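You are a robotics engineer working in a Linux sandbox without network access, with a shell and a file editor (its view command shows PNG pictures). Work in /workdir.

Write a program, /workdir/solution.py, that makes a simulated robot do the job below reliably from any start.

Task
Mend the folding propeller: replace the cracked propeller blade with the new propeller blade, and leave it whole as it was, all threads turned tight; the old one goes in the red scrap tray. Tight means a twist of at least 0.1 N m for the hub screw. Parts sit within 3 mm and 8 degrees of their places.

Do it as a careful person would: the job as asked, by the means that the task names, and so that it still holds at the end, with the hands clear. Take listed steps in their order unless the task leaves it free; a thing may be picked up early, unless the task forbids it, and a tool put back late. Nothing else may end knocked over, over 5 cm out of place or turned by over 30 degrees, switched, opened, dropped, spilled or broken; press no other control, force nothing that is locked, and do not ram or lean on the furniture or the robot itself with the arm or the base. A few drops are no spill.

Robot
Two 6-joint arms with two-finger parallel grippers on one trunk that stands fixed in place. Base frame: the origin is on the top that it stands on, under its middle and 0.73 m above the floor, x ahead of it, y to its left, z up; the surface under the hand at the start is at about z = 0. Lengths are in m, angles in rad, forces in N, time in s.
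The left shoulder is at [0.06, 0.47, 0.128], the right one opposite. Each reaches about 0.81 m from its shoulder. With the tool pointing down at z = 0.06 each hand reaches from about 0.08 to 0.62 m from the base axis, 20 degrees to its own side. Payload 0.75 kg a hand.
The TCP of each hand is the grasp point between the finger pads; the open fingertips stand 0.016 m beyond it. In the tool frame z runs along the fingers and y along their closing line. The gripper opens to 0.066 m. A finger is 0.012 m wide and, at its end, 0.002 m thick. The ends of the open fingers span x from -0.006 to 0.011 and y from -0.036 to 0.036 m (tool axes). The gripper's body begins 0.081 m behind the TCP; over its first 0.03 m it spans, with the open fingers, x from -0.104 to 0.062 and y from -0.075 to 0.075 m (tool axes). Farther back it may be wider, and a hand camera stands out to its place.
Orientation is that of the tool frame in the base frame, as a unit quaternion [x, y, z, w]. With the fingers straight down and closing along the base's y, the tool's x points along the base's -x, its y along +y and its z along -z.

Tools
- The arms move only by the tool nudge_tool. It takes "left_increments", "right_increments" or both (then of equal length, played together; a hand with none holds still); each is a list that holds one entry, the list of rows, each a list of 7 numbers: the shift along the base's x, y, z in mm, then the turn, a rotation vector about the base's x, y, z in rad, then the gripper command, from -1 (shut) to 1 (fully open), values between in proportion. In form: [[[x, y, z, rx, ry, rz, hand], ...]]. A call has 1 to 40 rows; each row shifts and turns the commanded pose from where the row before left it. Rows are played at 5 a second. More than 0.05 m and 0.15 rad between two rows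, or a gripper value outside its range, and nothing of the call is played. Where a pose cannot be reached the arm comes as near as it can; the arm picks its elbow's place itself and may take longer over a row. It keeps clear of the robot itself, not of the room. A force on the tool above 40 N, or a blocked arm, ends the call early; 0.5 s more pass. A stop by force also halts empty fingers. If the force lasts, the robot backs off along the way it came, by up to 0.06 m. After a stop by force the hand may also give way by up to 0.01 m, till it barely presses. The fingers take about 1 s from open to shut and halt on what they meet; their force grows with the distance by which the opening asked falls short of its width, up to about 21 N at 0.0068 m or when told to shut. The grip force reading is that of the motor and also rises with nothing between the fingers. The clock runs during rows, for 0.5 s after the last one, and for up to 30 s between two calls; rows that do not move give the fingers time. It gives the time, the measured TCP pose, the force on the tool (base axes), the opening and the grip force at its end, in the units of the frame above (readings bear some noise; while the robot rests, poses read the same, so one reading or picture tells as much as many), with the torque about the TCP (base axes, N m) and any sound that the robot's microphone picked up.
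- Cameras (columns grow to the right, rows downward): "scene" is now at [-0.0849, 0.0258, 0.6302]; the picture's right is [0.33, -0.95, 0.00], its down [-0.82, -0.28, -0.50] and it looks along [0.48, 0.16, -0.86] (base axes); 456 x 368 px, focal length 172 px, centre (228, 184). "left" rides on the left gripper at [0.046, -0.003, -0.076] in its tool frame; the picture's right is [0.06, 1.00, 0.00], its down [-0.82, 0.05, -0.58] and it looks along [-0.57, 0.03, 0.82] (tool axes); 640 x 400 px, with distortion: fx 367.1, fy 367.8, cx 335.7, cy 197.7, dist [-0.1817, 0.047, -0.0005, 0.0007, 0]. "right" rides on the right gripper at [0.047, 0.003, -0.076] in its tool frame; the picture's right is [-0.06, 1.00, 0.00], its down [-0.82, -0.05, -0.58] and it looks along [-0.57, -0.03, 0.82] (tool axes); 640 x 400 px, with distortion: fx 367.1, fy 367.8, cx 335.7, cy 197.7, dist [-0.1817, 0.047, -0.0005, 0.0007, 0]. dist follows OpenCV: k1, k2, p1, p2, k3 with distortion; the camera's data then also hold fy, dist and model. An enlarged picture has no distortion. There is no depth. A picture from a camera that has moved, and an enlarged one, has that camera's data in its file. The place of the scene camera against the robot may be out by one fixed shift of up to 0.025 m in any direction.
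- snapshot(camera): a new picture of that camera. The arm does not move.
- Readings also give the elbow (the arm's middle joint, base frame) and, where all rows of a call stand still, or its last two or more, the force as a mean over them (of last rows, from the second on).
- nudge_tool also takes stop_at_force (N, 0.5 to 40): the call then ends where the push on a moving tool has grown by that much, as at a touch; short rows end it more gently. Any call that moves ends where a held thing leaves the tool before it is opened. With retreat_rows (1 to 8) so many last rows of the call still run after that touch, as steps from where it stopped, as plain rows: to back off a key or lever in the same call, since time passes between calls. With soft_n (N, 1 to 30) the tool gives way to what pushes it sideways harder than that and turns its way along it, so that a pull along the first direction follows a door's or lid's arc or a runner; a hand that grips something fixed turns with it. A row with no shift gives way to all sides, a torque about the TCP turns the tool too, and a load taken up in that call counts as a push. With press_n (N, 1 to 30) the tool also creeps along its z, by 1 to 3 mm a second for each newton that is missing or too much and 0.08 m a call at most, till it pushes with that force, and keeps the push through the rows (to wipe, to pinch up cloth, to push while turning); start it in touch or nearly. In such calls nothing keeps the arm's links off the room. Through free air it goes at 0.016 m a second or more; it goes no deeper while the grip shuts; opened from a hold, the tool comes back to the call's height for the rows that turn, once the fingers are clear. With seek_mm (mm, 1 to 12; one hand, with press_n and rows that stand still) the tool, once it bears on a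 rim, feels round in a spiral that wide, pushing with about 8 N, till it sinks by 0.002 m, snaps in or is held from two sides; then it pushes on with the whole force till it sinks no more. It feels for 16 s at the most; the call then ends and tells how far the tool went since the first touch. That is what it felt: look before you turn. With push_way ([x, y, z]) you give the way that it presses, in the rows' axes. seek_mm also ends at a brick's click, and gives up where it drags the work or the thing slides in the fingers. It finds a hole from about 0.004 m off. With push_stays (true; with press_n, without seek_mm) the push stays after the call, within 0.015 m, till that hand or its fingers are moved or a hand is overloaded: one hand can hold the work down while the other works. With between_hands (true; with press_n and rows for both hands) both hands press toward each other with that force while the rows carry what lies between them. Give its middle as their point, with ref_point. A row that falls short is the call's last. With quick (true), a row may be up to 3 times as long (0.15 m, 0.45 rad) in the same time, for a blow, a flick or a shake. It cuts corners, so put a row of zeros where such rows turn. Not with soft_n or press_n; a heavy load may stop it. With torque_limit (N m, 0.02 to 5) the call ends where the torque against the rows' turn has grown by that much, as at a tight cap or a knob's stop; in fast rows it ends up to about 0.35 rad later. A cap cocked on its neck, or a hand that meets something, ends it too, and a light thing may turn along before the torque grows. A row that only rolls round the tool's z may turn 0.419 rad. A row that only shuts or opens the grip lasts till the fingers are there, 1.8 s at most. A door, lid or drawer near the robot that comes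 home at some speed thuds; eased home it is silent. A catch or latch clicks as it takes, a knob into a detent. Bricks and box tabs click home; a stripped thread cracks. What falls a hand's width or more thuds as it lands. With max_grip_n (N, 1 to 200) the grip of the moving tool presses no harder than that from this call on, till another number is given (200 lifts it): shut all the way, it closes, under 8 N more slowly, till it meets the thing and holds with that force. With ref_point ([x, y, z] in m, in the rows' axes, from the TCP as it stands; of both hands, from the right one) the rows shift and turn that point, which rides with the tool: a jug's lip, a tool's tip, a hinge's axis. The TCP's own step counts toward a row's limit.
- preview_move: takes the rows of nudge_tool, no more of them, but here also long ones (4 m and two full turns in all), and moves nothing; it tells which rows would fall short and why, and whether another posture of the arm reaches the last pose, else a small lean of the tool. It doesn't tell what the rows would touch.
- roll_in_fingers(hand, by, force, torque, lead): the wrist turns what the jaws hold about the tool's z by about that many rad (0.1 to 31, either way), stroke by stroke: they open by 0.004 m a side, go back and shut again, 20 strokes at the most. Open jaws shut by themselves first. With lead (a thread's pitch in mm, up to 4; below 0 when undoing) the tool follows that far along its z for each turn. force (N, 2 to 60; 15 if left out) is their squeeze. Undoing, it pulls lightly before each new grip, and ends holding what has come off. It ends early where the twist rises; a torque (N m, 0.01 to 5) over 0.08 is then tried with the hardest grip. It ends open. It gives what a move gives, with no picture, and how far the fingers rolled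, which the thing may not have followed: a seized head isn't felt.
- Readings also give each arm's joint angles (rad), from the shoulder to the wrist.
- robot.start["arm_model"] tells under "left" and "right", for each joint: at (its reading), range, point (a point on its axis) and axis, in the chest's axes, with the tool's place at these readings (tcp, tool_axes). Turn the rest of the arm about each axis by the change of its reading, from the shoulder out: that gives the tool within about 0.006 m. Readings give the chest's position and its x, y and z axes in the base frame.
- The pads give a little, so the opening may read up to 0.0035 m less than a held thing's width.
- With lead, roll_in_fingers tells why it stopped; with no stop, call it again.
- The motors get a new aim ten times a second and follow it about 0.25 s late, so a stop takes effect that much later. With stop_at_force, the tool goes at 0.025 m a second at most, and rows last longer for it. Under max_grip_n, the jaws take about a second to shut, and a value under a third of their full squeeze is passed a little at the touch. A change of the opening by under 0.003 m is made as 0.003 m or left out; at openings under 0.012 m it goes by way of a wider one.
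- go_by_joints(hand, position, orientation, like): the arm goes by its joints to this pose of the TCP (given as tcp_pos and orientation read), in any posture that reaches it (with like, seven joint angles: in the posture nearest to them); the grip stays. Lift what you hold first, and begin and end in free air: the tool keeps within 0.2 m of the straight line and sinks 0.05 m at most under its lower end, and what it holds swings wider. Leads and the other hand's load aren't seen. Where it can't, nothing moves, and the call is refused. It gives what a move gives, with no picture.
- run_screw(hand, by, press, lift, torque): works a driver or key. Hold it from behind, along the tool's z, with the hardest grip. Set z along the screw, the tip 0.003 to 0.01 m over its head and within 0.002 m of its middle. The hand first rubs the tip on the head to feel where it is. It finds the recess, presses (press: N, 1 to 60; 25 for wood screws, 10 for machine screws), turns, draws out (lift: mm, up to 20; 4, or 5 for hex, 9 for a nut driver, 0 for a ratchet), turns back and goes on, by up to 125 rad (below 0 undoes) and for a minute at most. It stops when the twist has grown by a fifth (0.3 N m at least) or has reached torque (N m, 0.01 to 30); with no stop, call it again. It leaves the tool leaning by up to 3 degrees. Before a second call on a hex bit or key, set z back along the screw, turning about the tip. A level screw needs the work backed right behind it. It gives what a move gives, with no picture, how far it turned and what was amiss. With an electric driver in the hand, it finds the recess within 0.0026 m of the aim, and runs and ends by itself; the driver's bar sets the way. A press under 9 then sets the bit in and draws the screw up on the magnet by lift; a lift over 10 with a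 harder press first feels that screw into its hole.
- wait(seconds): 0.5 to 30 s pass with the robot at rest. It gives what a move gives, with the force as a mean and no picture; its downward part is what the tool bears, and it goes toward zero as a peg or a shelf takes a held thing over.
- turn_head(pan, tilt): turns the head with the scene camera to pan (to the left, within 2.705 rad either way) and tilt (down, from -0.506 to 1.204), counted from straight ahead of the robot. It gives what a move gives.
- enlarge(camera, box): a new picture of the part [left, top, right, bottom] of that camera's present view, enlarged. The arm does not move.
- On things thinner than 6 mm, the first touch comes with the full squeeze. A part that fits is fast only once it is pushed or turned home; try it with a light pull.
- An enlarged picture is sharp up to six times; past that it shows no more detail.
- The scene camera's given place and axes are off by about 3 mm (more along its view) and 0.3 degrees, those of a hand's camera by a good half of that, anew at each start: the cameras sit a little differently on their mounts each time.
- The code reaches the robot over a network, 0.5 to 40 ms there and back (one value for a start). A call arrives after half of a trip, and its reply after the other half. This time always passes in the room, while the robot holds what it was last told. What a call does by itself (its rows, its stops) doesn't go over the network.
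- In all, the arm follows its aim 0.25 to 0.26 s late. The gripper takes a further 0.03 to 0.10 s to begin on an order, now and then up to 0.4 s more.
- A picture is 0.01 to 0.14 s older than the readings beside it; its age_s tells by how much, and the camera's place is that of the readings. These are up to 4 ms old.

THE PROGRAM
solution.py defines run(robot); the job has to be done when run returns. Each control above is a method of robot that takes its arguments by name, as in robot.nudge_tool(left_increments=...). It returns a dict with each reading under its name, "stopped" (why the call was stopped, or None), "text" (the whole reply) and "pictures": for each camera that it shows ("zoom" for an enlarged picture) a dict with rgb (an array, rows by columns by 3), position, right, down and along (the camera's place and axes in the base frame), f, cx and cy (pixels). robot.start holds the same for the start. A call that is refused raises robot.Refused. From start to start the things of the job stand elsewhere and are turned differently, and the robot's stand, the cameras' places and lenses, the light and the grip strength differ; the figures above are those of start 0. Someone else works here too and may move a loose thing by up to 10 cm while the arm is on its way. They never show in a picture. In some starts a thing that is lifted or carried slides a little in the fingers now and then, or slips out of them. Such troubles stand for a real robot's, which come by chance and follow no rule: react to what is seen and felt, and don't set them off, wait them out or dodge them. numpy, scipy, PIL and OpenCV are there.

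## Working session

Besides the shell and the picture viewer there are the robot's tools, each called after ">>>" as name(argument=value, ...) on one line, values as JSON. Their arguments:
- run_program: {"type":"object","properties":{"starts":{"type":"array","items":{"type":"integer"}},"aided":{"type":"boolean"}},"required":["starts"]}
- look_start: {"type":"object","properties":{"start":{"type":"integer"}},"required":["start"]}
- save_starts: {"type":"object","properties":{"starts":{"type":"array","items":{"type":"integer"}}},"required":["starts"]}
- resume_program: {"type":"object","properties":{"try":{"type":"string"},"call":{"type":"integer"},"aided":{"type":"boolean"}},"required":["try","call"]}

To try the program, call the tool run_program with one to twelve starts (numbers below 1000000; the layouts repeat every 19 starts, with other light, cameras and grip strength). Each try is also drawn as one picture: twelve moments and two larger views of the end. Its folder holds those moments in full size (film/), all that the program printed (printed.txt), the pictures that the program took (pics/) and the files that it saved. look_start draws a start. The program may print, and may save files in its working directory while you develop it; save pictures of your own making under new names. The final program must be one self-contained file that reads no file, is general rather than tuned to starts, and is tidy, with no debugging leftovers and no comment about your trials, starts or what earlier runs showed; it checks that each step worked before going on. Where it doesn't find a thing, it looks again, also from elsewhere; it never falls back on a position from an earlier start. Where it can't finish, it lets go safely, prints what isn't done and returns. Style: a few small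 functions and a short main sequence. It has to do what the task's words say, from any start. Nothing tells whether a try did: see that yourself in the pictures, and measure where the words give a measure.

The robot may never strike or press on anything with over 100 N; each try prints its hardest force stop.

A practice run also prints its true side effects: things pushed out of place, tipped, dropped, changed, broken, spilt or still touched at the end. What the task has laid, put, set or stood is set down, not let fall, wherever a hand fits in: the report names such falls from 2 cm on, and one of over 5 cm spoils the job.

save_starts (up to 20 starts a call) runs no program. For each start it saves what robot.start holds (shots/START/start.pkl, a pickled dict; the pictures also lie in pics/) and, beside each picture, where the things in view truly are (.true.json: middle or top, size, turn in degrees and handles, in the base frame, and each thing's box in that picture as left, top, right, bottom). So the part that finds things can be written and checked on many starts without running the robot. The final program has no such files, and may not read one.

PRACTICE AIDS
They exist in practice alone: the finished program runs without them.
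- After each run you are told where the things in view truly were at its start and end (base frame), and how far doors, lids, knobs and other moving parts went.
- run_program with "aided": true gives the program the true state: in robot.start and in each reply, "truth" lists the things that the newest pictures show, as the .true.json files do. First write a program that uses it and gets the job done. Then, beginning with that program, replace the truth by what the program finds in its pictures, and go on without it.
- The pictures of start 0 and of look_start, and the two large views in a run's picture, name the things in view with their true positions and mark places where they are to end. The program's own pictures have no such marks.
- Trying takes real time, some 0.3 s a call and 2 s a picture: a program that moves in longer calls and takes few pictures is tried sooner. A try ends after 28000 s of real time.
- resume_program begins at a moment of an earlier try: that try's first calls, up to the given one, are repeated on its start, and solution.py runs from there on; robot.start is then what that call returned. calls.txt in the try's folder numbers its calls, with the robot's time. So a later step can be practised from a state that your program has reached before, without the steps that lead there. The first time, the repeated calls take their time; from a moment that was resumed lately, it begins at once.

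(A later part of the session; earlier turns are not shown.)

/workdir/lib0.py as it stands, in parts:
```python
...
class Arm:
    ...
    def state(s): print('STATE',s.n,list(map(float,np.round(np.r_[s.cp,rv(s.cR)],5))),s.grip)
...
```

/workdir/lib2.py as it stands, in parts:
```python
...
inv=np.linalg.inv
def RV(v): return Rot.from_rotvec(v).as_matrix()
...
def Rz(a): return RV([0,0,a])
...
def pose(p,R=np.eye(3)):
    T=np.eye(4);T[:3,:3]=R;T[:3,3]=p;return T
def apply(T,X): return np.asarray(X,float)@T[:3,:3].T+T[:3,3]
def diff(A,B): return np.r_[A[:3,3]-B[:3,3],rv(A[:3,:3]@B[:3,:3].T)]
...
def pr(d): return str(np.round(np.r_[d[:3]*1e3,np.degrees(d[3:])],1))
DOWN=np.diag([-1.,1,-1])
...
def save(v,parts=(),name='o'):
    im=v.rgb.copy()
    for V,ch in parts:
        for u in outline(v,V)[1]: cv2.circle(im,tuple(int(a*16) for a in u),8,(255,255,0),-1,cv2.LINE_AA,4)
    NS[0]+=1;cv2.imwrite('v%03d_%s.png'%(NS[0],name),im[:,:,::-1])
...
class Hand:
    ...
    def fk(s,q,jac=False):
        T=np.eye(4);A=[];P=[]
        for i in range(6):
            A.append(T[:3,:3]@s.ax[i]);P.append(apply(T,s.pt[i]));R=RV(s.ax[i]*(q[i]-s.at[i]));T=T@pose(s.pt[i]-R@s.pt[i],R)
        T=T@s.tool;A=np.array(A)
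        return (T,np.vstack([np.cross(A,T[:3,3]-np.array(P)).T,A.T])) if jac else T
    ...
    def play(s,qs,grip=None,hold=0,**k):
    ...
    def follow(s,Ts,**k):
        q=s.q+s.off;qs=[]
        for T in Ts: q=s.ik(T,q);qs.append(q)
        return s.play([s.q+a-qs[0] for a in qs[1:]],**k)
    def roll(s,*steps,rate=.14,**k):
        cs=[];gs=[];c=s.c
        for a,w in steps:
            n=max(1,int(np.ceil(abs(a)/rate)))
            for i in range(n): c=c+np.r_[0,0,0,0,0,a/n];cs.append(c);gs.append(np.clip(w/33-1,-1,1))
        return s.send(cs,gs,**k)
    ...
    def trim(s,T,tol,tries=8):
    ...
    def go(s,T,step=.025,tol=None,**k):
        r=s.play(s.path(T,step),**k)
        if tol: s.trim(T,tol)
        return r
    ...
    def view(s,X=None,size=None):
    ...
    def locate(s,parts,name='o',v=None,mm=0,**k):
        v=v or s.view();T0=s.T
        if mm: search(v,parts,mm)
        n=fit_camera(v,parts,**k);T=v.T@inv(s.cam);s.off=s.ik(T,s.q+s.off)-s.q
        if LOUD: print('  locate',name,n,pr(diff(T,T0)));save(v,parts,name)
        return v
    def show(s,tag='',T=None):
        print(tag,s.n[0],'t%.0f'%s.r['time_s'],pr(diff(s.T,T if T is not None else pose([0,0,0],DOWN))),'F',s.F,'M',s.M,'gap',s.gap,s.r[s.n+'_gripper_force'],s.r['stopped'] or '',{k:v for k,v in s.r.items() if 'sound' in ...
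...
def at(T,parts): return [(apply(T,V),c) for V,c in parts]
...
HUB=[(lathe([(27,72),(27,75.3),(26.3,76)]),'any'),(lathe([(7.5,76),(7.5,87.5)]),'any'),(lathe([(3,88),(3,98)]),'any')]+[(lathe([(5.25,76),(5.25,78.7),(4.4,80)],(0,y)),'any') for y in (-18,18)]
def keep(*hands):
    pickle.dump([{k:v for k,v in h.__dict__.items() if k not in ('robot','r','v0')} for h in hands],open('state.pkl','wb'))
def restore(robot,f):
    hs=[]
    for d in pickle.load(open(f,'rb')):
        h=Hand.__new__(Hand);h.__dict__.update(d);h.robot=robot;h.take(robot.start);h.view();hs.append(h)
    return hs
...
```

```bash
cd /workdir; cat lib2.py; echo ------; cat e.py
```

```text
import numpy as np, cv2, pickle
from scipy.spatial.transform import Rotation as Rot
from scipy.ndimage import map_coordinates
np.set_printoptions(precision=4,suppress=True,linewidth=170)
inv=np.linalg.inv
def RV(v): return Rot.from_rotvec(v).as_matrix()
def rv(R): return Rot.from_matrix(R).as_rotvec()
def Rz(a): return RV([0,0,a])
def Ry(a): return RV([0,a,0])
def pose(p,R=np.eye(3)):
    T=np.eye(4);T[:3,:3]=R;T[:3,3]=p;return T
def apply(T,X): return np.asarray(X,float)@T[:3,:3].T+T[:3,3]
def diff(A,B): return np.r_[A[:3,3]-B[:3,3],rv(A[:3,:3]@B[:3,:3].T)]
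def moved(T,d): return pose(T[:3,3]+d[:3],RV(d[3:])@T[:3,:3])
def up(T,mm): return pose(np.array([0,0,mm])/1e3)@T
def pr(d): return str(np.round(np.r_[d[:3]*1e3,np.degrees(d[3:])],1))
DOWN=np.diag([-1.,1,-1])
class View:
    def __init__(s,p):
        s.rgb=p['rgb'];s.f=np.array([p['f'],p.get('fy',p['f'])]);s.c=np.array([p['cx'],p['cy']])-0.5;s.dist=p.get('dist')
        s.T=pose(p['position'],Rot.from_matrix(np.array([p['right'],p['down'],p['along']]).T).as_matrix());s.T0=s.T.copy()
        im=cv2.GaussianBlur(s.rgb.astype(np.float32),(0,0),0.8);r,g,b=im.transpose(2,0,1);t=r+g+b+40
        s.ch=dict(orange=np.clip((r-np.maximum(g,b))/t*4,0,1),blue=np.clip((b-g)/t*6,-.4,.4),solid=-np.clip((g-np.maximum(r,b))/t*10,0,.8),light=np.log(t),dark=-np.log(t))
    def pix(s,P):
        x=P[...,:2]/np.maximum(P[...,2:],1e-3)
        if s.dist is not None:
            k1,k2,p1,p2,_=s.dist;r2=(x*x).sum(-1,keepdims=True);a,b=x[...,:1],x[...,1:]
            x=x*(1+k1*r2+k2*r2*r2)+np.concatenate([2*p1*a*b+p2*(r2+2*a*a),p1*(r2+2*b*b)+2*p2*a*b],-1)
        return x*s.f+s.c
    def proj(s,X,T=None): return s.pix(apply(inv(s.T if T is None else T),X))
def lathe(prof,c=(0,0),n=48):
    a=np.arange(n)*2*np.pi/n
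    return np.vstack([np.c_[c[0]+r*np.cos(a),c[1]+r*np.sin(a),np.full(n,z)] for r,z in prof])/1e3
def box(x0,x1,y0,y1,z0,z1): return np.array([[x,y,z] for x in (x0,x1) for y in (y0,y1) for z in (z0,z1)])/1e3
def outline(v,V,step=5):
    P=apply(inv(v.T),V);x=(P[:,:2]/np.maximum(P[:,2:],.01)*v.f).astype(np.float32)
    h=cv2.convexHull(x,returnPoints=False).ravel();x=x[h]
    d=np.roll(x,-1,0)-x;L=np.linalg.norm(d,axis=1)+1e-9;c=np.r_[0,np.cumsum(L)]
    n=int(np.clip(c[-1]/step,12,300));sv=(np.arange(n)+.5)*c[-1]/n;i=np.searchsorted(c,sv)-1;w=((sv-c[i])/L[i])[:,None]
    A,B=h[i],np.roll(h,-1)[i]
    Q=P[A]*(1-w)+P[B]*w;u=v.pix(Q);t=v.pix(Q+(P[B]-P[A])*1e-3)-u;t/=np.linalg.norm(t,axis=1,keepdims=True)+1e-12
    ok=(Q[:,2]>.02)&(np.abs(Q[:,:2]/Q[:,2:]).max(1)<1.3)&(u>2).all(1)&(u<np.array(v.rgb.shape[1::-1])-3).all(1)
    return apply(v.T,Q[ok]),u[ok],np.c_[t[:,1],-t[:,0]][ok]
def edges(v,ch,u,n,reach,least=0.06):
    s=np.arange(-reach-1,reach+1.01,.5);g=u[:,None]+s[None,:,None]*n[:,None]
    p=map_coordinates(v.ch['light' if ch=='any' else ch],[g[...,1],g[...,0]],order=1,mode='nearest')
    d=p[:,:-4]-p[:,4:];s=s[2:-2]
    if ch=='any': d=np.abs(d)
    k=np.clip((d*(1-.4*(s/reach)**2)).argmax(1),1,len(s)-2);i=np.arange(len(u));a,b,c=d[i,k-1],d[i,k],d[i,k+1]
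    off=s[k]+.5*np.clip(.5*(a-c)/np.minimum(a-2*b+c,-1e-9),-1,1)
    return u+n*off[:,None],(b>least)&(np.abs(s[k])<reach-.6)
def fit_camera(v,parts,reaches=(12,8,5,3,2),sig=(.004,.01)):
    T0=v.T.copy();P=np.diag(np.repeat([1/sig[0],1/sig[1]],3)**2)*10
    for reach in reaches:
        X,E,N=[],[],[]
        for V,ch in parts:
            x,u,n=outline(v,V)
            if len(u):
                e,ok=edges(v,ch,u,n,reach);X.append(x[ok]);E.append(e[ok]);N.append(n[ok])
        X,E,N=map(np.vstack,(X,E,N))
        res=lambda d:((v.proj(X,moved(v.T,d))-E)*N).sum(1)
        r=res(np.zeros(6));J=np.array([(res(e*1e-6)-r)/1e-6 for e in np.eye(6)]).T;d=np.zeros(6);d0=diff(v.T,T0)
        for it in range(10):
            W=1/(1+((r+J@d)/max(reach/2*.8**it,.5))**2)**2
            d=-np.linalg.solve(J.T@(J*W[:,None])+P,J.T@(W*r)+P@d0)
        v.T=moved(v.T,d)
    return int((np.abs(r+J@d)<.8).sum()),len(r)
def search(v,parts,mm,step=2):
    X=np.vstack([V for V,c in parts]).mean(0);z=apply(inv(v.T),X)[2];px=int(mm/1e3/z*v.f[0]);step=max(1,px//40)
    g=np.arange(-px,px+1,step);score=np.zeros((len(g),len(g)))
    for V,ch in parts:
        x,u,n=outline(v,V);im=cv2.GaussianBlur(v.ch['light' if ch=='any' else ch],(0,0),.7*step+.3)
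        gy,gx=[np.pad(a,px+1) for a in np.gradient(im)];w=np.hypot(gx,gy)+.02/step;gx/=w;gy/=w
        for (a,b),(nx,ny) in zip(np.round(u).astype(int)+1,n):
            k=np.s_[b:b+2*px+1:step,a:a+2*px+1:step];d=-(gx[k]*nx+gy[k]*ny)
            score+=d**4 if ch=='any' else np.maximum(d,0)**4
    i,j=np.unravel_index(score.argmax(),score.shape)
    v.T=v.T@pose([-g[j]*z/v.f[0],-g[i]*z/v.f[1],0]);return score.max()
NS=[0];LOUD=0
def save(v,parts=(),name='o'):
    im=v.rgb.copy()
    for V,ch in parts:
        for u in outline(v,V)[1]: cv2.circle(im,tuple(int(a*16) for a in u),8,(255,255,0),-1,cv2.LINE_AA,4)
    NS[0]+=1;cv2.imwrite('v%03d_%s.png'%(NS[0],name),im[:,:,::-1])
LOG=[];ERR=[];JIT=np.array([.5,1.5,1.5,1,1,1])/1e3
JJ=[0,1,3,4,5,6]
class Hand:
    split=1;jit=1;hold=0
    def __init__(s,robot,name,model):
        s.robot=robot;s.n=name;m=model[name]
        s.at=np.array(m['at'])[JJ];s.pt=np.array(m['point'])[JJ]+[0,0,.128];s.ax=np.array(m['axis'])[JJ];s.ax/=np.linalg.norm(s.ax,axis=1)[:,None]
        s.tool=pose(np.array(m['tcp'])+[0,0,.128],Rot.from_matrix(np.array(m['tool_axes']).T).as_matrix())
        s.off=np.zeros(6);s.band=np.array([3,13,9,3,5,3])*.75e-3;s.lead=np.zeros(6);s.grip=1;s.take(robot.start);s.c=s.q.copy();s.lo=np.array([-4,-15,-22,-2,-2,-4])/1e3;s.hi=np.array([2,14,-2,4,9,2])/1e3;s.sgn=-1 if name=='left' else 1;s.mount=np.zeros(3)
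    def fk(s,q,jac=False):
        T=np.eye(4);A=[];P=[]
        for i in range(6):
            A.append(T[:3,:3]@s.ax[i]);P.append(apply(T,s.pt[i]));R=RV(s.ax[i]*(q[i]-s.at[i]));T=T@pose(s.pt[i]-R@s.pt[i],R)
        T=T@s.tool;A=np.array(A)
        return (T,np.vstack([np.cross(A,T[:3,3]-np.array(P)).T,A.T])) if jac else T
    def ik(s,T,q):
        for i in range(40):
            B,J=s.fk(q,True);e=diff(T,B)
            if np.abs(e).max()<1e-6: break
            d=np.linalg.solve(J.T@J+1e-5*np.eye(6),J.T@e);q=q+d/max(1,np.abs(d).max()/.3)
        return q
    def take(s,r):
        s.r=r;n=s.n;s.j=np.array(r[n+'_joint angles'])[JJ];s.read=pose(r[n+'_tcp_pos'],Rot.from_quat(r[n+'_orientation']).as_matrix())
        s.q=s.ik(s.read,np.array(r[n+'_joint angles'])[JJ]);s.gap=r[n+'_finger_gap'];s.F=np.array(r[n+'_wrist_force']);s.M=np.array(r[n+'_moment']);return r
    @property
    def T(s): return s.fk(s.q+s.off)
    def sync(s,T=None):
        q=s.q if T is None else s.ik(T,s.q+s.off)-s.off
        C=s.fk(q);s.take(s.robot.go_by_joints(hand=s.n,position=list(C[:3,3]),orientation=list(Rot.from_matrix(C[:3,:3]).as_quat()),like=list(s.r[s.n+'_joint angles'])));s.c=q;s.lead=np.zeros(6)
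    def send(s,cs,grips,**k):
        rows=[];A=s.fk(s.c)
        for c,g in zip(cs,grips):
            B=s.fk(c);d=diff(B,A);A=B;rows.append([*map(float,d[:3]*1e3),*map(float,d[3:]),float(g)])
        for i in range(0,len(rows),40):
            r=s.take(s.robot.nudge_tool(**{s.n+'_increments':[rows[i:i+40]]},**k))
            if r['stopped']: break
        s.c=s.q.copy() if r['stopped'] and 'measured one' in r['stopped'] else cs[-1];s.grip=grips[-1]
        if r['stopped'] and 'torque' not in r['stopped']: print('STOP',r['stopped'][:110])
        return r
    def play(s,qs,grip=None,hold=0,**k):
        q=s.q;lead=s.lead;j0=s.j;q0=s.q;base=s.c-q-lead*s.band;cs=[]
        for qn in qs:
            lead=np.clip(lead+(qn-q)/.0005,-1,1);q=qn;cs.append(base+q+lead*s.band)
        cs+=cs[-1:]*hold
        r=s.send(cs,[s.grip if grip is None else grip]*len(cs),**k)
        got=s.j-j0
        s.lead=np.where((np.abs(got)>.004)&(got*lead>0),lead,np.clip((s.c-base-q0-got)/s.band,-1,1))
        return r
    def follow(s,Ts,**k):
        q=s.q+s.off;qs=[]
        for T in Ts: q=s.ik(T,q);qs.append(q)
        return s.play([s.q+a-qs[0] for a in qs[1:]],**k)
    def roll(s,*steps,rate=.14,**k):
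        cs=[];gs=[];c=s.c
        for a,w in steps:
            n=max(1,int(np.ceil(abs(a)/rate)))
            for i in range(n): c=c+np.r_[0,0,0,0,0,a/n];cs.append(c);gs.append(np.clip(w/33-1,-1,1))
        return s.send(cs,gs,**k)
    def path(s,T,step):
        A=s.T;d=diff(T,A);n=int(max(1,np.ceil(np.linalg.norm(d[:3])/step),np.ceil(np.linalg.norm(d[3:])/.1)));q=s.q+s.off;qs=[]
        for i in range(n): q=s.ik(moved(A,d*(i+1)/n),q);qs.append(q-s.off)
        return qs
    def trim(s,T,tol,tries=8):
        W=np.array([1/.4e-3,1/.4e-3,1/.8e-3,1/.01,1/.01,1/.01])/tol
        for i in range(tries):
            B,J=s.fk(s.q+s.off,True);e=diff(T,B)*W;J=J*W[:,None]
            ERR.append((i,*diff(T,B)))
            if np.linalg.norm(e)<1.3: break
            best=(1e9,None)
            for m in range(1,64):
                use=[j for j in range(6) if m>>j&1];d=np.zeros(6);d[use]=np.linalg.solve(J[:,use].T@J[:,use]+np.eye(len(use))/.03**2,J[:,use].T@e)
                cost=((e-J@d)**2).sum()+(d@d)/.03**2+((J*JIT*s.jit*np.where(d*s.lead>.8*np.abs(d),1,1.5))[:,use]**2).sum()
                if cost<best[0]: best=(cost,d)
            s.play([s.q+best[1]],hold=s.hold)
    def go(s,T,step=.025,tol=None,**k):
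        r=s.play(s.path(T,step),**k)
        if tol: s.trim(T,tol)
        return r
    def jaw(s,w,**k):
        s.grip=float(np.clip(w/33-1,-1,1));return s.take(s.robot.nudge_tool(**{s.n+'_increments':[[[0]*6+[s.grip]]]},**k))
    def view(s,X=None,size=None):
        if X is None: p=s.robot.snapshot(camera=s.n)['pictures'][s.n]
        else:
            v=View(s.robot.start['pictures'][s.n]) if not hasattr(s,'v0') else s.v0
            u=v.proj(X,s.T@s.cam);h=size/1e3*367/np.linalg.norm(X-(s.T@s.cam)[:3,3]);h=np.array([h,h*.625]);u=np.clip(u,h,[640,400]-h)
            p=s.robot.enlarge(camera=s.n,box=[int(a) for a in np.r_[u-h,u+h]])['pictures']['zoom']
        v=View(p)
        if X is None: s.v0=v
        if not hasattr(s,'cam'): s.cam=pose(s.mount)@inv(s.read)@v.T0
        s.q=s.ik(v.T0@inv(s.cam)@pose(s.mount),s.q)
        v.T=s.T@s.cam;return v
    def locate(s,parts,name='o',v=None,mm=0,**k):
        v=v or s.view();T0=s.T
        if mm: search(v,parts,mm)
        n=fit_camera(v,parts,**k);T=v.T@inv(s.cam);s.off=s.ik(T,s.q+s.off)-s.q
        if LOUD: print('  locate',name,n,pr(diff(T,T0)));save(v,parts,name)
        return v
    def show(s,tag='',T=None):
        print(tag,s.n[0],'t%.0f'%s.r['time_s'],pr(diff(s.T,T if T is not None else pose([0,0,0],DOWN))),'F',s.F,'M',s.M,'gap',s.gap,s.r[s.n+'_gripper_force'],s.r['stopped'] or '',{k:v for k,v in s.r.items() if 'sound' in k or 'heard' in k or 'micro' in k} or '')
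def truth(robot,*names):
    for t in robot.snapshot(camera='scene').get('truth',[]):
        if any(n in t['name'] for n in names): print('   T',t['name'],t.get('centre'),t.get('size'),'yaw',t['yaw'],'tilt',t.get('tilt'),t.get('foot_top_z'))
def at(T,parts): return [(apply(T,V),c) for V,c in parts]
BASE=[(box(-30,30,-180,180,0,6),'blue'),(lathe([(32.5,35),(32.5,53)]),'dark')]+[(lathe([(4.3,8.4)],(a*19.5,b*110)),'light') for a in (-1,1) for b in (-1,1)]
CAP=[(lathe([(26.7,75),(26.7,82.3),(14.5,89.3)]),'orange'),(lathe([(14,89),(14,100),(11.4,106.2),(6.5,109.3),(2,111)]),'orange')]
HUB=[(lathe([(27,72),(27,75.3),(26.3,76)]),'any'),(lathe([(7.5,76),(7.5,87.5)]),'any'),(lathe([(3,88),(3,98)]),'any')]+[(lathe([(5.25,76),(5.25,78.7),(4.4,80)],(0,y)),'any') for y in (-18,18)]
def keep(*hands):
    pickle.dump([{k:v for k,v in h.__dict__.items() if k not in ('robot','r','v0')} for h in hands],open('state.pkl','wb'))
def restore(robot,f):
    hs=[]
    for d in pickle.load(open(f,'rb')):
        h=Hand.__new__(Hand);h.__dict__.update(d);h.robot=robot;h.take(robot.start);h.view();hs.append(h)
    return hs
def tool(x,y,z,yaw=0,pitch=0): return pose(np.array([x,y,z])/1e3,Rz(yaw)@Ry(pitch)@DOWN)
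------
def run(robot):
    L,R=restore(robot,'/workdir/runs/032_start0/state.pkl')
    def yaw(): return [t['yaw'] for t in robot.snapshot(camera='right')['truth'] if t['name']=='hub screw']
    aim=np.array([0,0,.177]);tip=np.array([.0022,-.0012,.177])
    H=pose([.305,0,0]);M=at(H,HUB)
    def S(y,z,yaw,lean):
        return pose(apply(H,[0,y/1e3,z/1e3]),RV(np.array([-.88,.47,0])*-lean)@Rz(yaw)@DOWN)@pose(-tip)
    def look():
        T0=R.T;v=R.locate(M,v=R.view(apply(R.T,aim),50),mm=15,reaches=(6,4,3,2),sig=(.004,.002));save(v,M);print(pr(diff(R.T,T0)))
    R.go(up(R.T,8));look();T=S(-18,92,1.,.06);R.go(T,tol=1);look();T=S(-18,86,1.,.06);R.go(T,tol=1);look();R.show('over',T);print(R.j)
    keep(L,R)
    for tq in (.05,.08,.1,.13,.16,.2):
        r=R.take(robot.run_screw(hand='right',by=3,press=10,lift=4,torque=tq));R.show('run',T);print(tq,r['text'].split('head pan')[1][20:],yaw());save(R.view(apply(R.T,aim),30))
```

```bash
cd /workdir; ls runs/031_start0 runs/032_start0 runs/031_start0/pics | head -70; tail -8 runs/031_start0/calls.txt | cut -c1-200; cat tools/mont.py
```

```text
runs/031_start0:
calls.txt
film
film.png
pics
printed.txt
solution.py
state.pkl
v001_o.png
v002_o.png
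v003_o.png
v004_o.png
v005_o.png

runs/031_start0/pics:
262_right.json
262_right.png
263_left.json
263_left.png
264_right.json
264_right.png
266_zoom.json
266_zoom.png
268_right.json
268_right.png
269_zoom.json
269_zoom.png
271_right.json
271_right.png
272_zoom.json
272_zoom.png

runs/032_start0:
calls.txt
film
film.png
pics
printed.txt
solution.py
state.pkl
v001_o.png
229 164.2 s go_by_joints
230 164.2 s enlarge
231 166.6 s nudge_tool
232 166.6 s snapshot
233 166.7 s enlarge
234 169.6 s nudge_tool
235 169.6 s snapshot
236 169.7 s enlarge
import sys
from PIL import Image, ImageDraw
# usage: mont.py out cols scale files...
out,cols,sc=sys.argv[1],int(sys.argv[2]),float(sys.argv[3]); fs=sys.argv[4:]
ims=[Image.open(f).convert('RGB') for f in fs]
ims=[m.resize((int(m.width*sc),int(m.height*sc)),Image.LANCZOS) for m in ims]
w=max(m.width for m in ims);h=max(m.height for m in ims)
W=Image.new('RGB',(w*cols,h*((len(ims)+cols-1)//cols)))
for i,m in enumerate(ims):
    ImageDraw.Draw(m).text((3,3),'/'.join(fs[i].split('/')[-3:]).replace('/pics',''),fill=(255,255,0))
    W.paste(m,((i%cols)*w,(i//cols)*h))
W.save(out)
```

```bash
cd /workdir; python3 tools/mont.py /tmp/m.png 2 1 runs/031_start0/pics/271_right.png runs/031_start0/pics/272_zoom.png; cat runs/031_start0/solution.py | tail -22; cat runs/030_start0/solution.py | tail -22
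```

```text
        if any(n in t['name'] for n in names): print('   T',t['name'],t.get('centre'),t.get('size'),'yaw',t['yaw'],'tilt',t.get('tilt'),t.get('foot_top_z'))
def at(T,parts): return [(apply(T,V),c) for V,c in parts]
BASE=[(box(-30,30,-180,180,0,6),'blue'),(lathe([(32.5,35),(32.5,53)]),'dark')]+[(lathe([(4.3,8.4)],(a*19.5,b*110)),'light') for a in (-1,1) for b in (-1,1)]
CAP=[(lathe([(26.7,75),(26.7,82.3),(14.5,89.3)]),'orange'),(lathe([(14,89),(14,100),(11.4,106.2),(6.5,109.3),(2,111)]),'orange')]
def keep(*hands):
    pickle.dump([{k:v for k,v in h.__dict__.items() if k not in ('robot','r','v0')} for h in hands],open('state.pkl','wb'))
def restore(robot,f):
    hs=[]
    for d in pickle.load(open(f,'rb')):
        h=Hand.__new__(Hand);h.__dict__.update(d);h.robot=robot;h.take(robot.start);h.view();hs.append(h)
    return hs
def tool(x,y,z,yaw=0,pitch=0): return pose(np.array([x,y,z])/1e3,Rz(yaw)@Ry(pitch)@DOWN)
def run(robot):
    L,R=restore(robot,'/workdir/runs/029_start0/state.pkl')
    R.sync(tool(150,-190,300,-.26));R.show('s')
    tip=np.array([0,0,.177]);save(R.view(apply(R.T,tip),50))
    H=pose([.305,0,0]);M=at(H,BASE+[(lathe([(27,72),(27,76)]),'solid')])
    def S(y,z,yaw,lean):
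        return pose(apply(H,[0,y/1e3,z/1e3]),RV(np.array([-.88,.47,0])*-lean)@Rz(yaw)@DOWN)@pose(-tip)
    for yaw in (0,1.0):
        T=S(-18,112,yaw,.12);R.go(T);R.show('over',T);print(R.j);v=R.locate(M);save(v,M);R.show('over',T);save(R.view(apply(R.T,tip),50))
    keep(L,R)
    for t in robot.snapshot(camera='scene').get('truth',[]):
        if any(n in t['name'] for n in names): print('   T',t['name'],t.get('centre'),t.get('size'),'yaw',t['yaw'],'tilt',t.get('tilt'),t.get('foot_top_z'))
def at(T,parts): return [(apply(T,V),c) for V,c in parts]
BASE=[(box(-30,30,-180,180,0,6),'blue'),(lathe([(32.5,35),(32.5,53)]),'dark')]+[(lathe([(4.3,8.4)],(a*19.5,b*110)),'light') for a in (-1,1) for b in (-1,1)]
CAP=[(lathe([(26.7,75),(26.7,82.3),(14.5,89.3)]),'orange'),(lathe([(14,89),(14,100),(11.4,106.2),(6.5,109.3),(2,111)]),'orange')]
def keep(*hands):
    pickle.dump([{k:v for k,v in h.__dict__.items() if k not in ('robot','r','v0')} for h in hands],open('state.pkl','wb'))
def restore(robot,f):
    hs=[]
    for d in pickle.load(open(f,'rb')):
        h=Hand.__new__(Hand);h.__dict__.update(d);h.robot=robot;h.take(robot.start);h.view();hs.append(h)
    return hs
def tool(x,y,z,yaw=0,pitch=0): return pose(np.array([x,y,z])/1e3,Rz(yaw)@Ry(pitch)@DOWN)
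def run(robot):
    L,R=restore(robot,'/workdir/runs/029_start0/state.pkl')
    def P(p,z): return tool(150,-190,z,-.26,p)@pose([0,0,-.008])
    k=dict(press_n=5,push_way=[0,0,-1])
    R.play([R.q]*5,**k);R.show('down',P(1.57,174));truth(robot,'driver')
    ps=np.linspace(1.57,0,7)
    for a,b in zip(ps,ps[1:]):
        R.follow([P(p,160) for p in np.linspace(a,b,11)],**k);R.show('p%.1f'%b,P(b,174));truth(robot,'driver');save(R.view())
    R.go(up(R.T,40));truth(robot,'driver');save(R.view())
```

View /tmp/m.png

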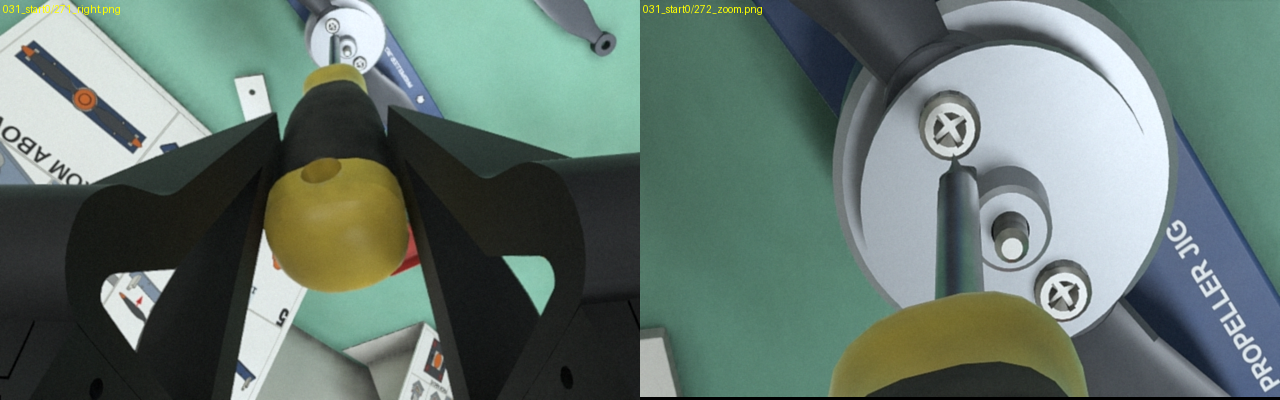

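```bash
cd /workdir; python3 - <<'E'
import re
s=open('lib2.py').read()
s=s.replace("""    def trim(s,T,tol,tries=8):
""","""    def trim(s,T,tol,tries=8,ref=np.zeros(3)):
""").replace("""            B,J=s.fk(s.q+s.off,True);e=diff(T,B)*W;J=J*W[:,None]
""","""            B,J=s.fk(s.q+s.off,True);e=diff(T@pose(ref),B@pose(ref))*W;J[:3]+=np.cross(J[3:].T,B[:3,:3]@ref).T;J=J*W[:,None]
""")
open('lib2.py','w').write(s)
E
cat > e.py <<'E'
def run(robot):
    L,R=restore(robot,'/workdir/runs/031_start0/state.pkl')
    def yaw(): return [t['yaw'] for t in robot.snapshot(camera='right')['truth'] if t['name']=='hub screw']
    aim=np.array([0,0,.177])
    v=R.view(apply(R.T,aim),50);C=inv(R.T)@v.T
    for px in ((314,154),(317,170)):
        d=C[:3,:3]@np.r_[(np.array(px)-v.c)/v.f,1];tip=C[:3,3]+d*(.177-C[2,3])/d[2];print(tip)
    H=pose([.305,0,0]);M=at(H,HUB);ray=d/d[2]
    def S(y,back,yaw,lean):
        return pose(apply(H,[0,y/1e3,.080]),RV(np.array([-.88,.47,0])*-lean)@Rz(yaw)@DOWN)@pose(-tip-ray*back/1e3)
    def look():
        T0=R.T;v=R.locate(M,v=R.view(apply(R.T,aim),50),mm=10,reaches=(6,4,3,2),sig=(.004,.002));save(v,M);print(pr(diff(R.T,T0)),'tip',(apply(inv(H)@R.T,tip)*1e3).round(1))
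    look()
    for back in (14,7):
        T=S(-18,back,1.,.12);R.go(T);R.trim(T,1,ref=tip);look();R.trim(T,1,ref=tip);look()
    R.show('over',T);print(R.j);R.tip=tip;R.ray=ray
    keep(L,R)
    T=S(-18,0,1.,.12);R.go(T,step=.002);look();R.show('down',T)
    R.play([R.q]*5,press_n=4);look();R.show('press',T);print(yaw())
    for i in range(6):
        R.roll((.5,0),press_n=5,torque_limit=.1,rate=.05);R.show('roll',T);print(yaw(),(apply(inv(H)@R.T,tip)*1e3).round(1))
        if R.r['stopped']: break
    look()
E
cat lib2.py e.py > solution.py
```

```text
(no output)
```

>>> resume_program(try="runs/031_start0", call=236, aided=true)

```text
start 0: the program ran to its end; ended at 207 s after 49 calls; force stops 0; side effects: pr driver is still touched; picture: runs/034_start0/film.png
truly, at the start (base frame, m): propeller blade middle [0.305, 0.096, 0.067], turned 90.0 degrees; propeller blade middle [0.125, 0.093, 0.005], turned -66.0 degrees; hub plate middle [0.305, 0.0, 0.08], turned -90.0 degrees; spinner cap middle [0.305, 0.0, 0.094], turned -90.0 degrees; cracked propeller blade middle [0.305, -0.096, 0.067], turned -90.0 degrees; scrap top [0.42, 0.22, 0.004], turned -90.0 degrees; red scrap tray middle [0.42, 0.22, 0.011], turned -90.0 degrees; screw block middle [0.43, 0.017, 0.004], turned -120.0 degrees; propeller leaflet middle [0.589, 0.02, 0.133], turned -89.0 degrees; cross screwdriver middle [0.115, -0.178, 0.015], turned 106.0 degrees; gimbal yoke middle [0.57, -0.33, 0.033], turned -92.0 degrees; camera lens middle [0.41, 0.455, 0.015], turned -90.0 degrees; lens cap middle [0.225, 0.455, 0.006], turned -90.0 degrees
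truly, at the end (base frame, m): propeller blade middle [0.305, 0.096, 0.067], turned 90.0 degrees; propeller blade middle [0.125, 0.093, 0.005], turned -66.0 degrees; hub plate middle [0.305, 0.0, 0.08], turned -90.0 degrees; hub screw middle [0.305, 0.018, 0.073], turned -90.0 degrees; hub screw middle [0.305, -0.018, 0.073], turned -97.0 degrees; spinner cap middle [0.2, -0.109, 0.018], turned -89.0 degrees; cracked propeller blade middle [0.305, -0.096, 0.067], turned -90.0 degrees; scrap top [0.42, 0.22, 0.004], turned -90.0 degrees; cross screwdriver middle [0.309, -0.032, 0.179], turned 65.0 degrees; screw block middle [0.43, 0.017, 0.004], turned -120.0 degrees; lens cap middle [0.225, 0.455, 0.006], turned -90.0 degrees; red scrap tray middle [0.42, 0.22, 0.011], turned -90.0 degrees; propeller leaflet middle [0.589, 0.02, 0.133], turned -89.0 degrees; camera lens middle [0.41, 0.455, 0.015], turned -90.0 degrees; large silver thumb nut middle [0.225, 0.53, 0.007], turned -90.0 degrees; survey camera middle [0.41, 0.565, 0.022], turned -90.0 degrees
[ 0.0023 -0.0012  0.177 ]
[-0.0001 -0.0009  0.177 ]
[-0.3  1.   0.7 -0.  -0.   0. ] tip [ -1.9 -18.7 109.3]
[ 0.3 -0.4 -2.3 -0.   0.2  0.1] tip [ -1.8 -22.4  90.7]
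[0.7 1.  0.9 0.  0.1 0.1] tip [ -1.5 -19.   95.1]
[0.8 0.8 1.1 0.1 0.1 0.1] tip [ -0.5 -18.5  88.6]
[ 1.4  0.6  0.2 -0.1  0.1 -0. ] tip [ -1.  -20.3  85.8]
over r t193 [ 0.6  1.4 -0.8 -0.6  0.1  0.1] F [ 3.6  5.2 -4. ] M [ 0.28 -0.25  0.02] gap 0.0299 20.8  
[ 1.117  0.415  0.88  -0.04   1.676  0.087]
[ 0.6  0.9 -0.6  0.   0.   0.1] tip [ -0.5 -18.3  81.4]
down r t195 [-1.  -0.6  1.3  0.1 -0.1 -0.3] F [ 9.9 21.  10.8] M [-0.39  0.08 -0.03] gap 0.0299 20.5  
[ 0.8  1.2  0.  -0.   0.1  0. ] tip [  0.3 -16.8  81.2]
press r t197 [-1.  -0.7  1.   0.6 -0.4 -0.2] F [ 6.6 14.7 11.5] M [-0.53  0.16 -0.04] gap 0.0299 21.4  
[-90.0, -90.0]
roll r t200 [ -1.1  -2.1   0.5   3.4   2.4 -28.5] F [-2.1 -5.2 -1. ] M [ 0.28 -0.12  0.07] gap 0.0299 21.6  
[-90.0, -90.0] [  1.6 -15.6  81.2]
roll r t203 [  0.7  -3.2   0.5   5.7   5.9 -57.3] F [-3.7 -7.6  3. ] M [ 0.11 -0.08  0.01] gap 0.0299 20.8  
[-90.0, -90.0] [  3.9 -15.8  81.4]
roll r t207 [  1.8  -0.8  -0.5   8.6   9.2 -81.7] F [-4.5 -9.5 -6.9] M [ 0.15 -0.26 -0.02] gap 0.0292 21.2 stopped in row 10 (right hand): the torque grew by the amount asked; the commanded pose is now the measured one 
[-90.0, -97.0] [  7. -10.  81.]
[ 1.3 -2.1 -0.5  0.  -0.1 -0.1] tip [  8.6 -12.1  80.6]
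```

```bash
cd /workdir; python3 tools/mont.py /tmp/m.png 2 1 runs/034_start0/v00{5,6,7,8}_o.png
```

```text
(no output)
```

View /tmp/m.png

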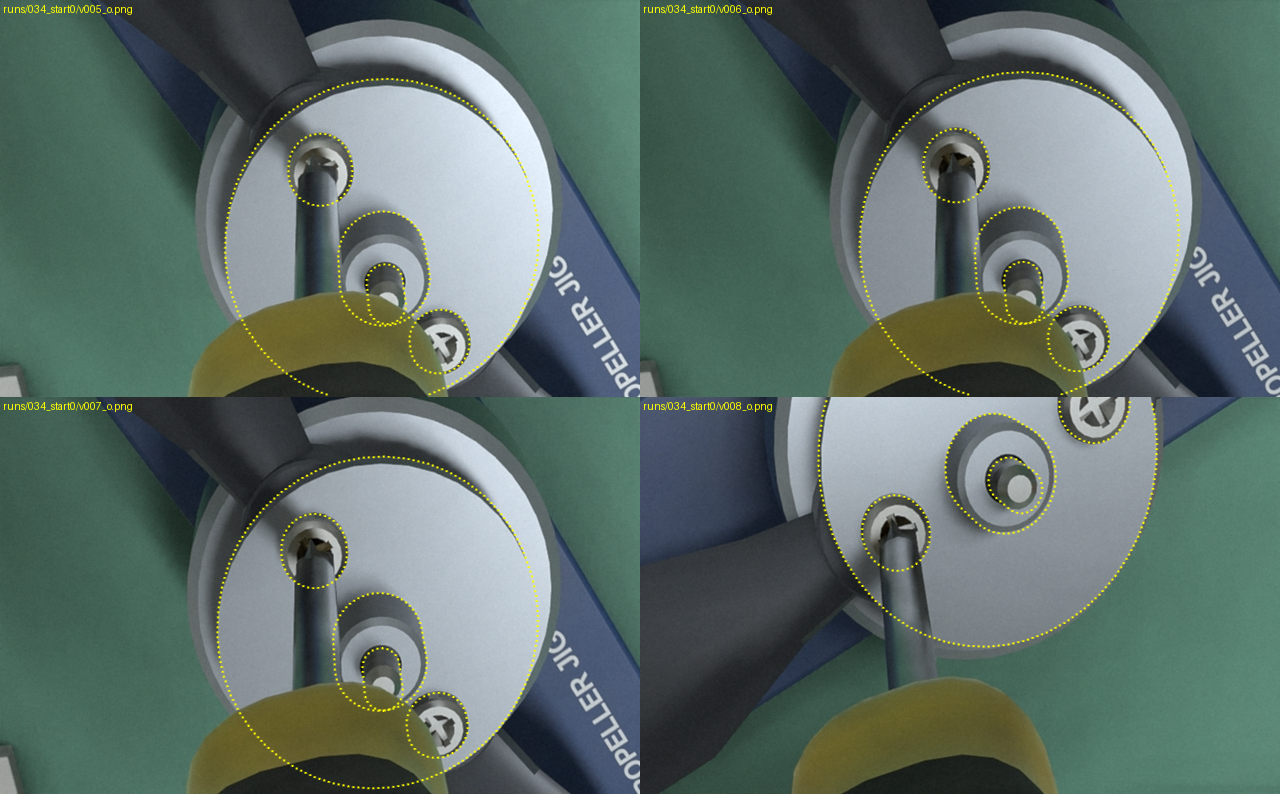

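```bash
cd /workdir; grep -n "19[2-5]\.[0-9] s" runs/034_start0/calls.txt
cat > e.py <<'E'
def run(robot):
    L,R=restore(robot,'/workdir/runs/034_start0/state.pkl')
    def yaw(): return [t['yaw'] for t in robot.snapshot(camera='right')['truth'] if t['name']=='hub screw']
    aim=np.array([0,0,.177]);tip=R.tip;ray=R.ray
    H=pose([.305,0,0]);M=at(H,HUB)
    def look():
        T0=R.T;v=R.locate(M,v=R.view(apply(R.T,aim),50),mm=10,reaches=(6,4,3,2),sig=(.004,.002));save(v,M);print(pr(diff(R.T,T0)),'tip',(apply(inv(H)@R.T,tip)*1e3).round(1))
    T=R.T
    def tp(): return (apply(inv(H)@R.T,tip)*1e3).round(1)
    for k in range(4):
        R.follow([T@pose(ray*z/1e3) for z in (0,1.5,3)]);print('down',tp(),R.F)
    look()
    for i in range(24):
        R.roll((.12,0),rate=.06);print(i,'J6 %.3f lag %.3f Mz %.3f'%(R.j[5],R.c[5]-R.j[5],R.M@R.read[:3,2]),R.gap,tp(),yaw() if i%2 or i>9 else '')
        if R.M@R.read[:3,2]<-.3: break
    look()
E
cat lib2.py e.py > solution.py
```

```text
271:271 192.4 s nudge_tool
272:272 193.2 s nudge_tool
273:273 193.2 s enlarge
274:274 194.9 s nudge_tool
275:275 195.0 s enlarge
```

>>> resume_program(try="runs/034_start0", call=273, aided=true)

```text
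start 0: the program ran to its end; ended at 220 s after 51 calls; force stops 0; side effects: pr driver is still touched; picture: runs/035_start0/film.png
truly, at the start (base frame, m): propeller blade middle [0.305, 0.096, 0.067], turned 90.0 degrees; propeller blade middle [0.125, 0.093, 0.005], turned -66.0 degrees; hub plate middle [0.305, 0.0, 0.08], turned -90.0 degrees; spinner cap middle [0.305, 0.0, 0.094], turned -90.0 degrees; cracked propeller blade middle [0.305, -0.096, 0.067], turned -90.0 degrees; scrap top [0.42, 0.22, 0.004], turned -90.0 degrees; red scrap tray middle [0.42, 0.22, 0.011], turned -90.0 degrees; screw block middle [0.43, 0.017, 0.004], turned -120.0 degrees; propeller leaflet middle [0.589, 0.02, 0.133], turned -89.0 degrees; cross screwdriver middle [0.115, -0.178, 0.015], turned 106.0 degrees; gimbal yoke middle [0.57, -0.33, 0.033], turned -92.0 degrees; camera lens middle [0.41, 0.455, 0.015], turned -90.0 degrees; lens cap middle [0.225, 0.455, 0.006], turned -90.0 degrees
truly, at the end (base frame, m): propeller blade middle [0.305, 0.096, 0.067], turned 90.0 degrees; propeller blade middle [0.125, 0.093, 0.005], turned -66.0 degrees; hub plate middle [0.305, 0.0, 0.08], turned -90.0 degrees; hub screw middle [0.305, 0.018, 0.073], turned -90.0 degrees; hub screw middle [0.305, -0.018, 0.073], turned -90.0 degrees; spinner cap middle [0.2, -0.109, 0.018], turned -89.0 degrees; cracked propeller blade middle [0.305, -0.096, 0.067], turned -90.0 degrees; scrap top [0.42, 0.22, 0.004], turned -90.0 degrees; cross screwdriver middle [0.296, -0.038, 0.178], turned 58.0 degrees; screw block middle [0.43, 0.017, 0.004], turned -120.0 degrees; lens cap middle [0.225, 0.455, 0.006], turned -90.0 degrees; red scrap tray middle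 [0.42, 0.22, 0.011], turned -90.0 degrees; propeller leaflet middle [0.589, 0.02, 0.133], turned -89.0 degrees; camera lens middle [0.41, 0.455, 0.015], turned -90.0 degrees; large silver thumb nut middle [0.225, 0.53, 0.007], turned -90.0 degrees; survey camera middle [0.41, 0.565, 0.022], turned -90.0 degrees
down [ -1.4 -20.2  82.5] [10.8 21.8  9.1]
down [ -0.8 -19.2  82.1] [ 9.8 20.4 10.3]
down [ -0.8 -19.1  82.2] [10.1 19.6 11.9]
down [ -0.4 -18.   82.3] [ 7.  14.4 10.2]
[ 0.6  0.8 -0.8 -0.   0.   0.1] tip [  0.1 -17.2  81.5]
0 J6 0.211 lag 0.001 Mz -0.010 0.0299 [ -0.4 -17.2  81.3] 
1 J6 0.326 lag 0.006 Mz 0.010 0.0299 [ -0.2 -16.8  81.3] [-90.0, -90.0]
2 J6 0.447 lag 0.005 Mz 0.028 0.0299 [ -0.2 -17.3  81.3] 
3 J6 0.565 lag 0.007 Mz -0.033 0.0299 [ -0.7 -17.3  81.3] [-90.0, -90.0]
4 J6 0.684 lag 0.008 Mz 0.014 0.0299 [ -0.8 -17.   81.1] 
5 J6 0.805 lag 0.007 Mz -0.021 0.0299 [ -1.  -17.2  81.2] [-90.0, -90.0]
6 J6 0.925 lag 0.007 Mz -0.000 0.0299 [ -1.5 -17.2  81.3] 
7 J6 1.051 lag 0.001 Mz 0.001 0.0299 [ -1.2 -17.   81.2] [-90.0, -90.0]
8 J6 1.166 lag 0.006 Mz 0.010 0.0299 [ -1.5 -17.3  81.3] 
9 J6 1.286 lag 0.006 Mz -0.040 0.0299 [ -1.5 -16.8  81.3] [-90.0, -90.0]
10 J6 1.408 lag 0.004 Mz 0.005 0.0299 [ -1.9 -16.8  81.5] [-90.0, -90.0]
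11 J6 1.525 lag 0.007 Mz -0.038 0.0299 [ -1.8 -16.4  81.1] [-90.0, -90.0]
12 J6 1.646 lag 0.006 Mz 0.010 0.0299 [ -1.6 -16.2  81.4] [-90.0, -90.0]
13 J6 1.770 lag 0.002 Mz -0.038 0.0299 [ -1.5 -16.2  81.4] [-90.0, -90.0]
14 J6 1.885 lag 0.007 Mz -0.015 0.0299 [ -1.2 -15.4  81.4] [-90.0, -90.0]
15 J6 2.007 lag 0.005 Mz -0.011 0.0299 [ -1.  -16.1  81.6] [-90.0, -90.0]
16 J6 2.126 lag 0.006 Mz -0.002 0.0299 [ -0.8 -16.1  81.9] [-90.0, -90.0]
17 J6 2.250 lag 0.002 Mz -0.019 0.0299 [ -0.6 -16.1  81.9] [-90.0, -90.0]
18 J6 2.368 lag 0.004 Mz -0.051 0.0299 [ -0.5 -16.2  81.8] [-90.0, -90.0]
19 J6 2.489 lag 0.003 Mz 0.009 0.0299 [ -0.5 -16.8  81.8] [-90.0, -90.0]
20 J6 2.606 lag 0.006 Mz -0.017 0.0299 [ -0.4 -17.1  81.8] [-90.0, -90.0]
21 J6 2.726 lag 0.006 Mz -0.029 0.0299 [ -0.4 -17.3  81.6] [-90.0, -90.0]
22 J6 2.852 lag -0.000 Mz -0.026 0.0299 [ -0.6 -18.5  82. ] [-90.0, -90.0]
23 J6 2.964 lag 0.008 Mz -0.005 0.0299 [ -0.5 -17.2  81.2] [-90.0, -90.0]
[-1.1 -4.   0.4 -0.1 -0.1 -0.1] tip [ -1.4 -21.5  81.6]
```

```bash
cd /workdir; python3 tools/mont.py /tmp/m.png 2 1 runs/035_start0/v00{1,2}_o.png
```

```text
(no output)
```

View /tmp/m.png

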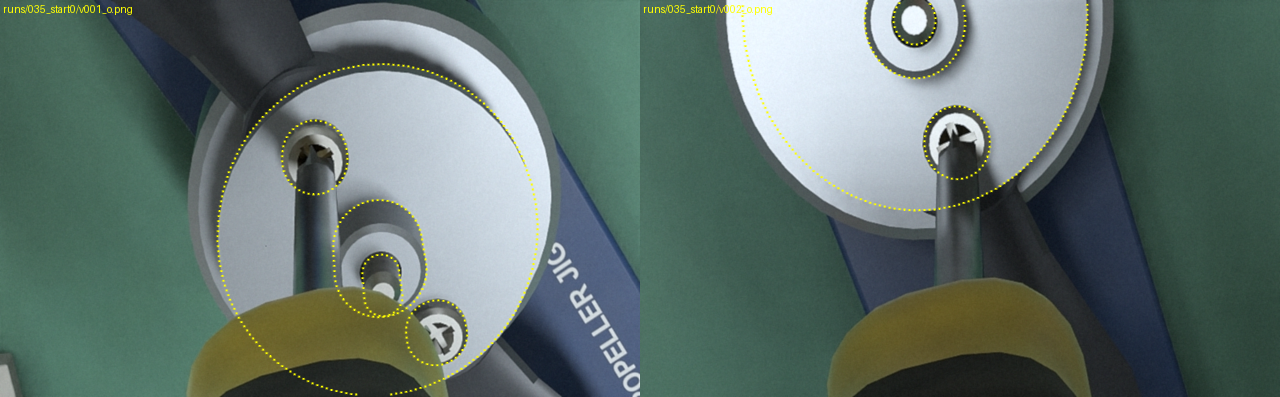

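```bash
cd /workdir; cat > e.py <<'E'
def run(robot):
    L,R=restore(robot,'/workdir/runs/034_start0/state.pkl')
    def yaw(): return [t['yaw'] for t in robot.snapshot(camera='right')['truth'] if t['name']=='hub screw']
    aim=np.array([0,0,.177]);tip=R.tip;ray=R.ray
    H=pose([.305,0,0]);M=at(H,HUB)
    def look():
        T0=R.T;v=R.locate(M,v=R.view(apply(R.T,aim),50),mm=10,reaches=(6,4,3,2),sig=(.004,.002));save(v,M);print(pr(diff(R.T,T0)),'tip',(apply(inv(H)@R.T,tip)*1e3).round(1))
    T=R.T
    def tp(): return (apply(inv(H)@R.T,tip)*1e3).round(1)
    R.follow([T@pose(ray*z/1e3) for z in (0,2,4,6)]);print('down',tp(),R.F,(R.c-R.q)*1e3)
    R.c=R.q.copy();R.play([R.q]*5,press_n=8);print('press',tp(),R.F,(R.c-R.q)*1e3)
    lim=[.06,.08,.1,.12,.14,.17,.2,.25]
    for i in range(20):
        R.c=R.q.copy();R.roll((.24,0),rate=.04,press_n=8,torque_limit=lim[0]);print(i,lim[0],'J6 %.3f Mz %.3f'%(R.j[5],R.M@R.read[:3,2]),R.gap,tp(),R.F,yaw(),(R.r['stopped'] or '')[:30],R.r.get('heard') or '')
        if R.r['stopped']: lim.pop(0)
        if not lim or R.j[5]>2.8: break
    look()
E
cat lib2.py e.py > solution.py
```

```text
(no output)
```

>>> resume_program(try="runs/034_start0", call=273, aided=true)

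```text
start 0: the program ran to its end; ended at 220 s after 29 calls; force stops 0; side effects: none; picture: runs/036_start0/film.png
truly, at the start (base frame, m): propeller blade middle [0.305, 0.096, 0.067], turned 90.0 degrees; propeller blade middle [0.125, 0.093, 0.005], turned -66.0 degrees; hub plate middle [0.305, 0.0, 0.08], turned -90.0 degrees; spinner cap middle [0.305, 0.0, 0.094], turned -90.0 degrees; cracked propeller blade middle [0.305, -0.096, 0.067], turned -90.0 degrees; scrap top [0.42, 0.22, 0.004], turned -90.0 degrees; red scrap tray middle [0.42, 0.22, 0.011], turned -90.0 degrees; screw block middle [0.43, 0.017, 0.004], turned -120.0 degrees; propeller leaflet middle [0.589, 0.02, 0.133], turned -89.0 degrees; cross screwdriver middle [0.115, -0.178, 0.015], turned 106.0 degrees; gimbal yoke middle [0.57, -0.33, 0.033], turned -92.0 degrees; camera lens middle [0.41, 0.455, 0.015], turned -90.0 degrees; lens cap middle [0.225, 0.455, 0.006], turned -90.0 degrees
truly, at the end (base frame, m): propeller blade middle [0.305, 0.096, 0.067], turned 90.0 degrees; propeller blade middle [0.125, 0.093, 0.005], turned -66.0 degrees; hub plate middle [0.305, 0.0, 0.08], turned -90.0 degrees; hub screw middle [0.305, 0.018, 0.073], turned -90.0 degrees; hub screw middle [0.305, -0.018, 0.073], turned -104.0 degrees; spinner cap middle [0.2, -0.109, 0.018], turned -89.0 degrees; cracked propeller blade middle [0.305, -0.096, 0.067], turned -90.0 degrees; scrap top [0.42, 0.22, 0.004], turned -90.0 degrees; cross screwdriver middle [0.316, -0.057, 0.172], turned 93.0 degrees; screw block middle [0.43, 0.017, 0.004], turned -120.0 degrees; propeller leaflet middle [0.589, 0.02, 0.133], turned -89.0 degrees; red scrap tray middle [0.42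, 0.22, 0.011], turned -90.0 degrees; lens cap middle [0.225, 0.455, 0.006], turned -90.0 degrees; camera lens middle [0.41, 0.455, 0.015], turned -90.0 degrees; large silver thumb nut middle [0.225, 0.53, 0.007], turned -90.0 degrees; survey camera middle [0.41, 0.565, 0.022], turned -90.0 degrees
down [ -1.  -19.1  81.7] [ 9.3 20.3 11.6] [  3.4213 -28.3395   0.543   -3.2692  -3.6075   5.2823]
press [  0.6 -16.7  82. ] [ 6.7 15.  13.9] [ -0.4525  16.4087 -28.199    1.2834  27.9512   0.0024]
0 0.06 J6 0.328 Mz -0.017 0.0299 [  2.5 -14.5  82.2] [-0.9  0.   6. ] [-90.0, -90.0]  
1 0.06 J6 0.567 Mz -0.048 0.0299 [  5.5 -13.6  82.6] [-1.9 -7.1  9.7] [-90.0, -90.0]  
2 0.06 J6 0.812 Mz -0.049 0.0299 [  6.7 -13.7  82.8] [ -5.8 -11.9   1.8] [-90.0, -90.0]  
3 0.06 J6 1.047 Mz -0.040 0.0299 [  7.6 -13.6  82.5] [ 3.5  7.5 21.6] [-90.0, -90.0]  
4 0.06 J6 1.278 Mz -0.105 0.0299 [  8.9 -12.2  81.5] [ 1.4  0.3 16.7] [-90.0, -90.0]  
5 0.06 J6 1.504 Mz -0.183 0.0294 [ 9.6 -7.7 81.7] [ 1.6  0.8 22.3] [-90.0, -96.0]  
STOP stopped in row 6 (right hand): the held thing left the tool; the commanded pose is now the measured one
6 0.06 J6 1.765 Mz 0.010 0.0 [  3.4 -11.9  67.7] [5.  8.4 3.3] [-90.0, -104.0] stopped in row 6 (right hand): 
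7 0.08 J6 2.002 Mz -0.013 0.0 [ 9.5 -6.5 55. ] [4.1 8.4 6. ] [-90.0, -104.0]  
8 0.08 J6 2.238 Mz -0.086 0.0 [13.5 -1.8 42.7] [2.  4.3 6.5] [-90.0, -104.0]  
9 0.08 J6 2.480 Mz -0.040 0.0 [14.9  2.5 22.8] [0.2 1.6 5.8] [-90.0, -104.0]  
10 0.08 J6 2.724 Mz -0.037 0.0 [18.4  6.9  4.6] [2.3 5.  7.2] [-90.0, -104.0]  
11 0.08 J6 2.964 Mz -0.038 0.0 [ 23.2  10.9 -10.8] [2.1 4.7 8. ] [-90.0, -104.0]  
[-3.  -4.2 -1.  -0.2 -0.  -0.1] tip [ 20.3   6.1 -11.9]
```

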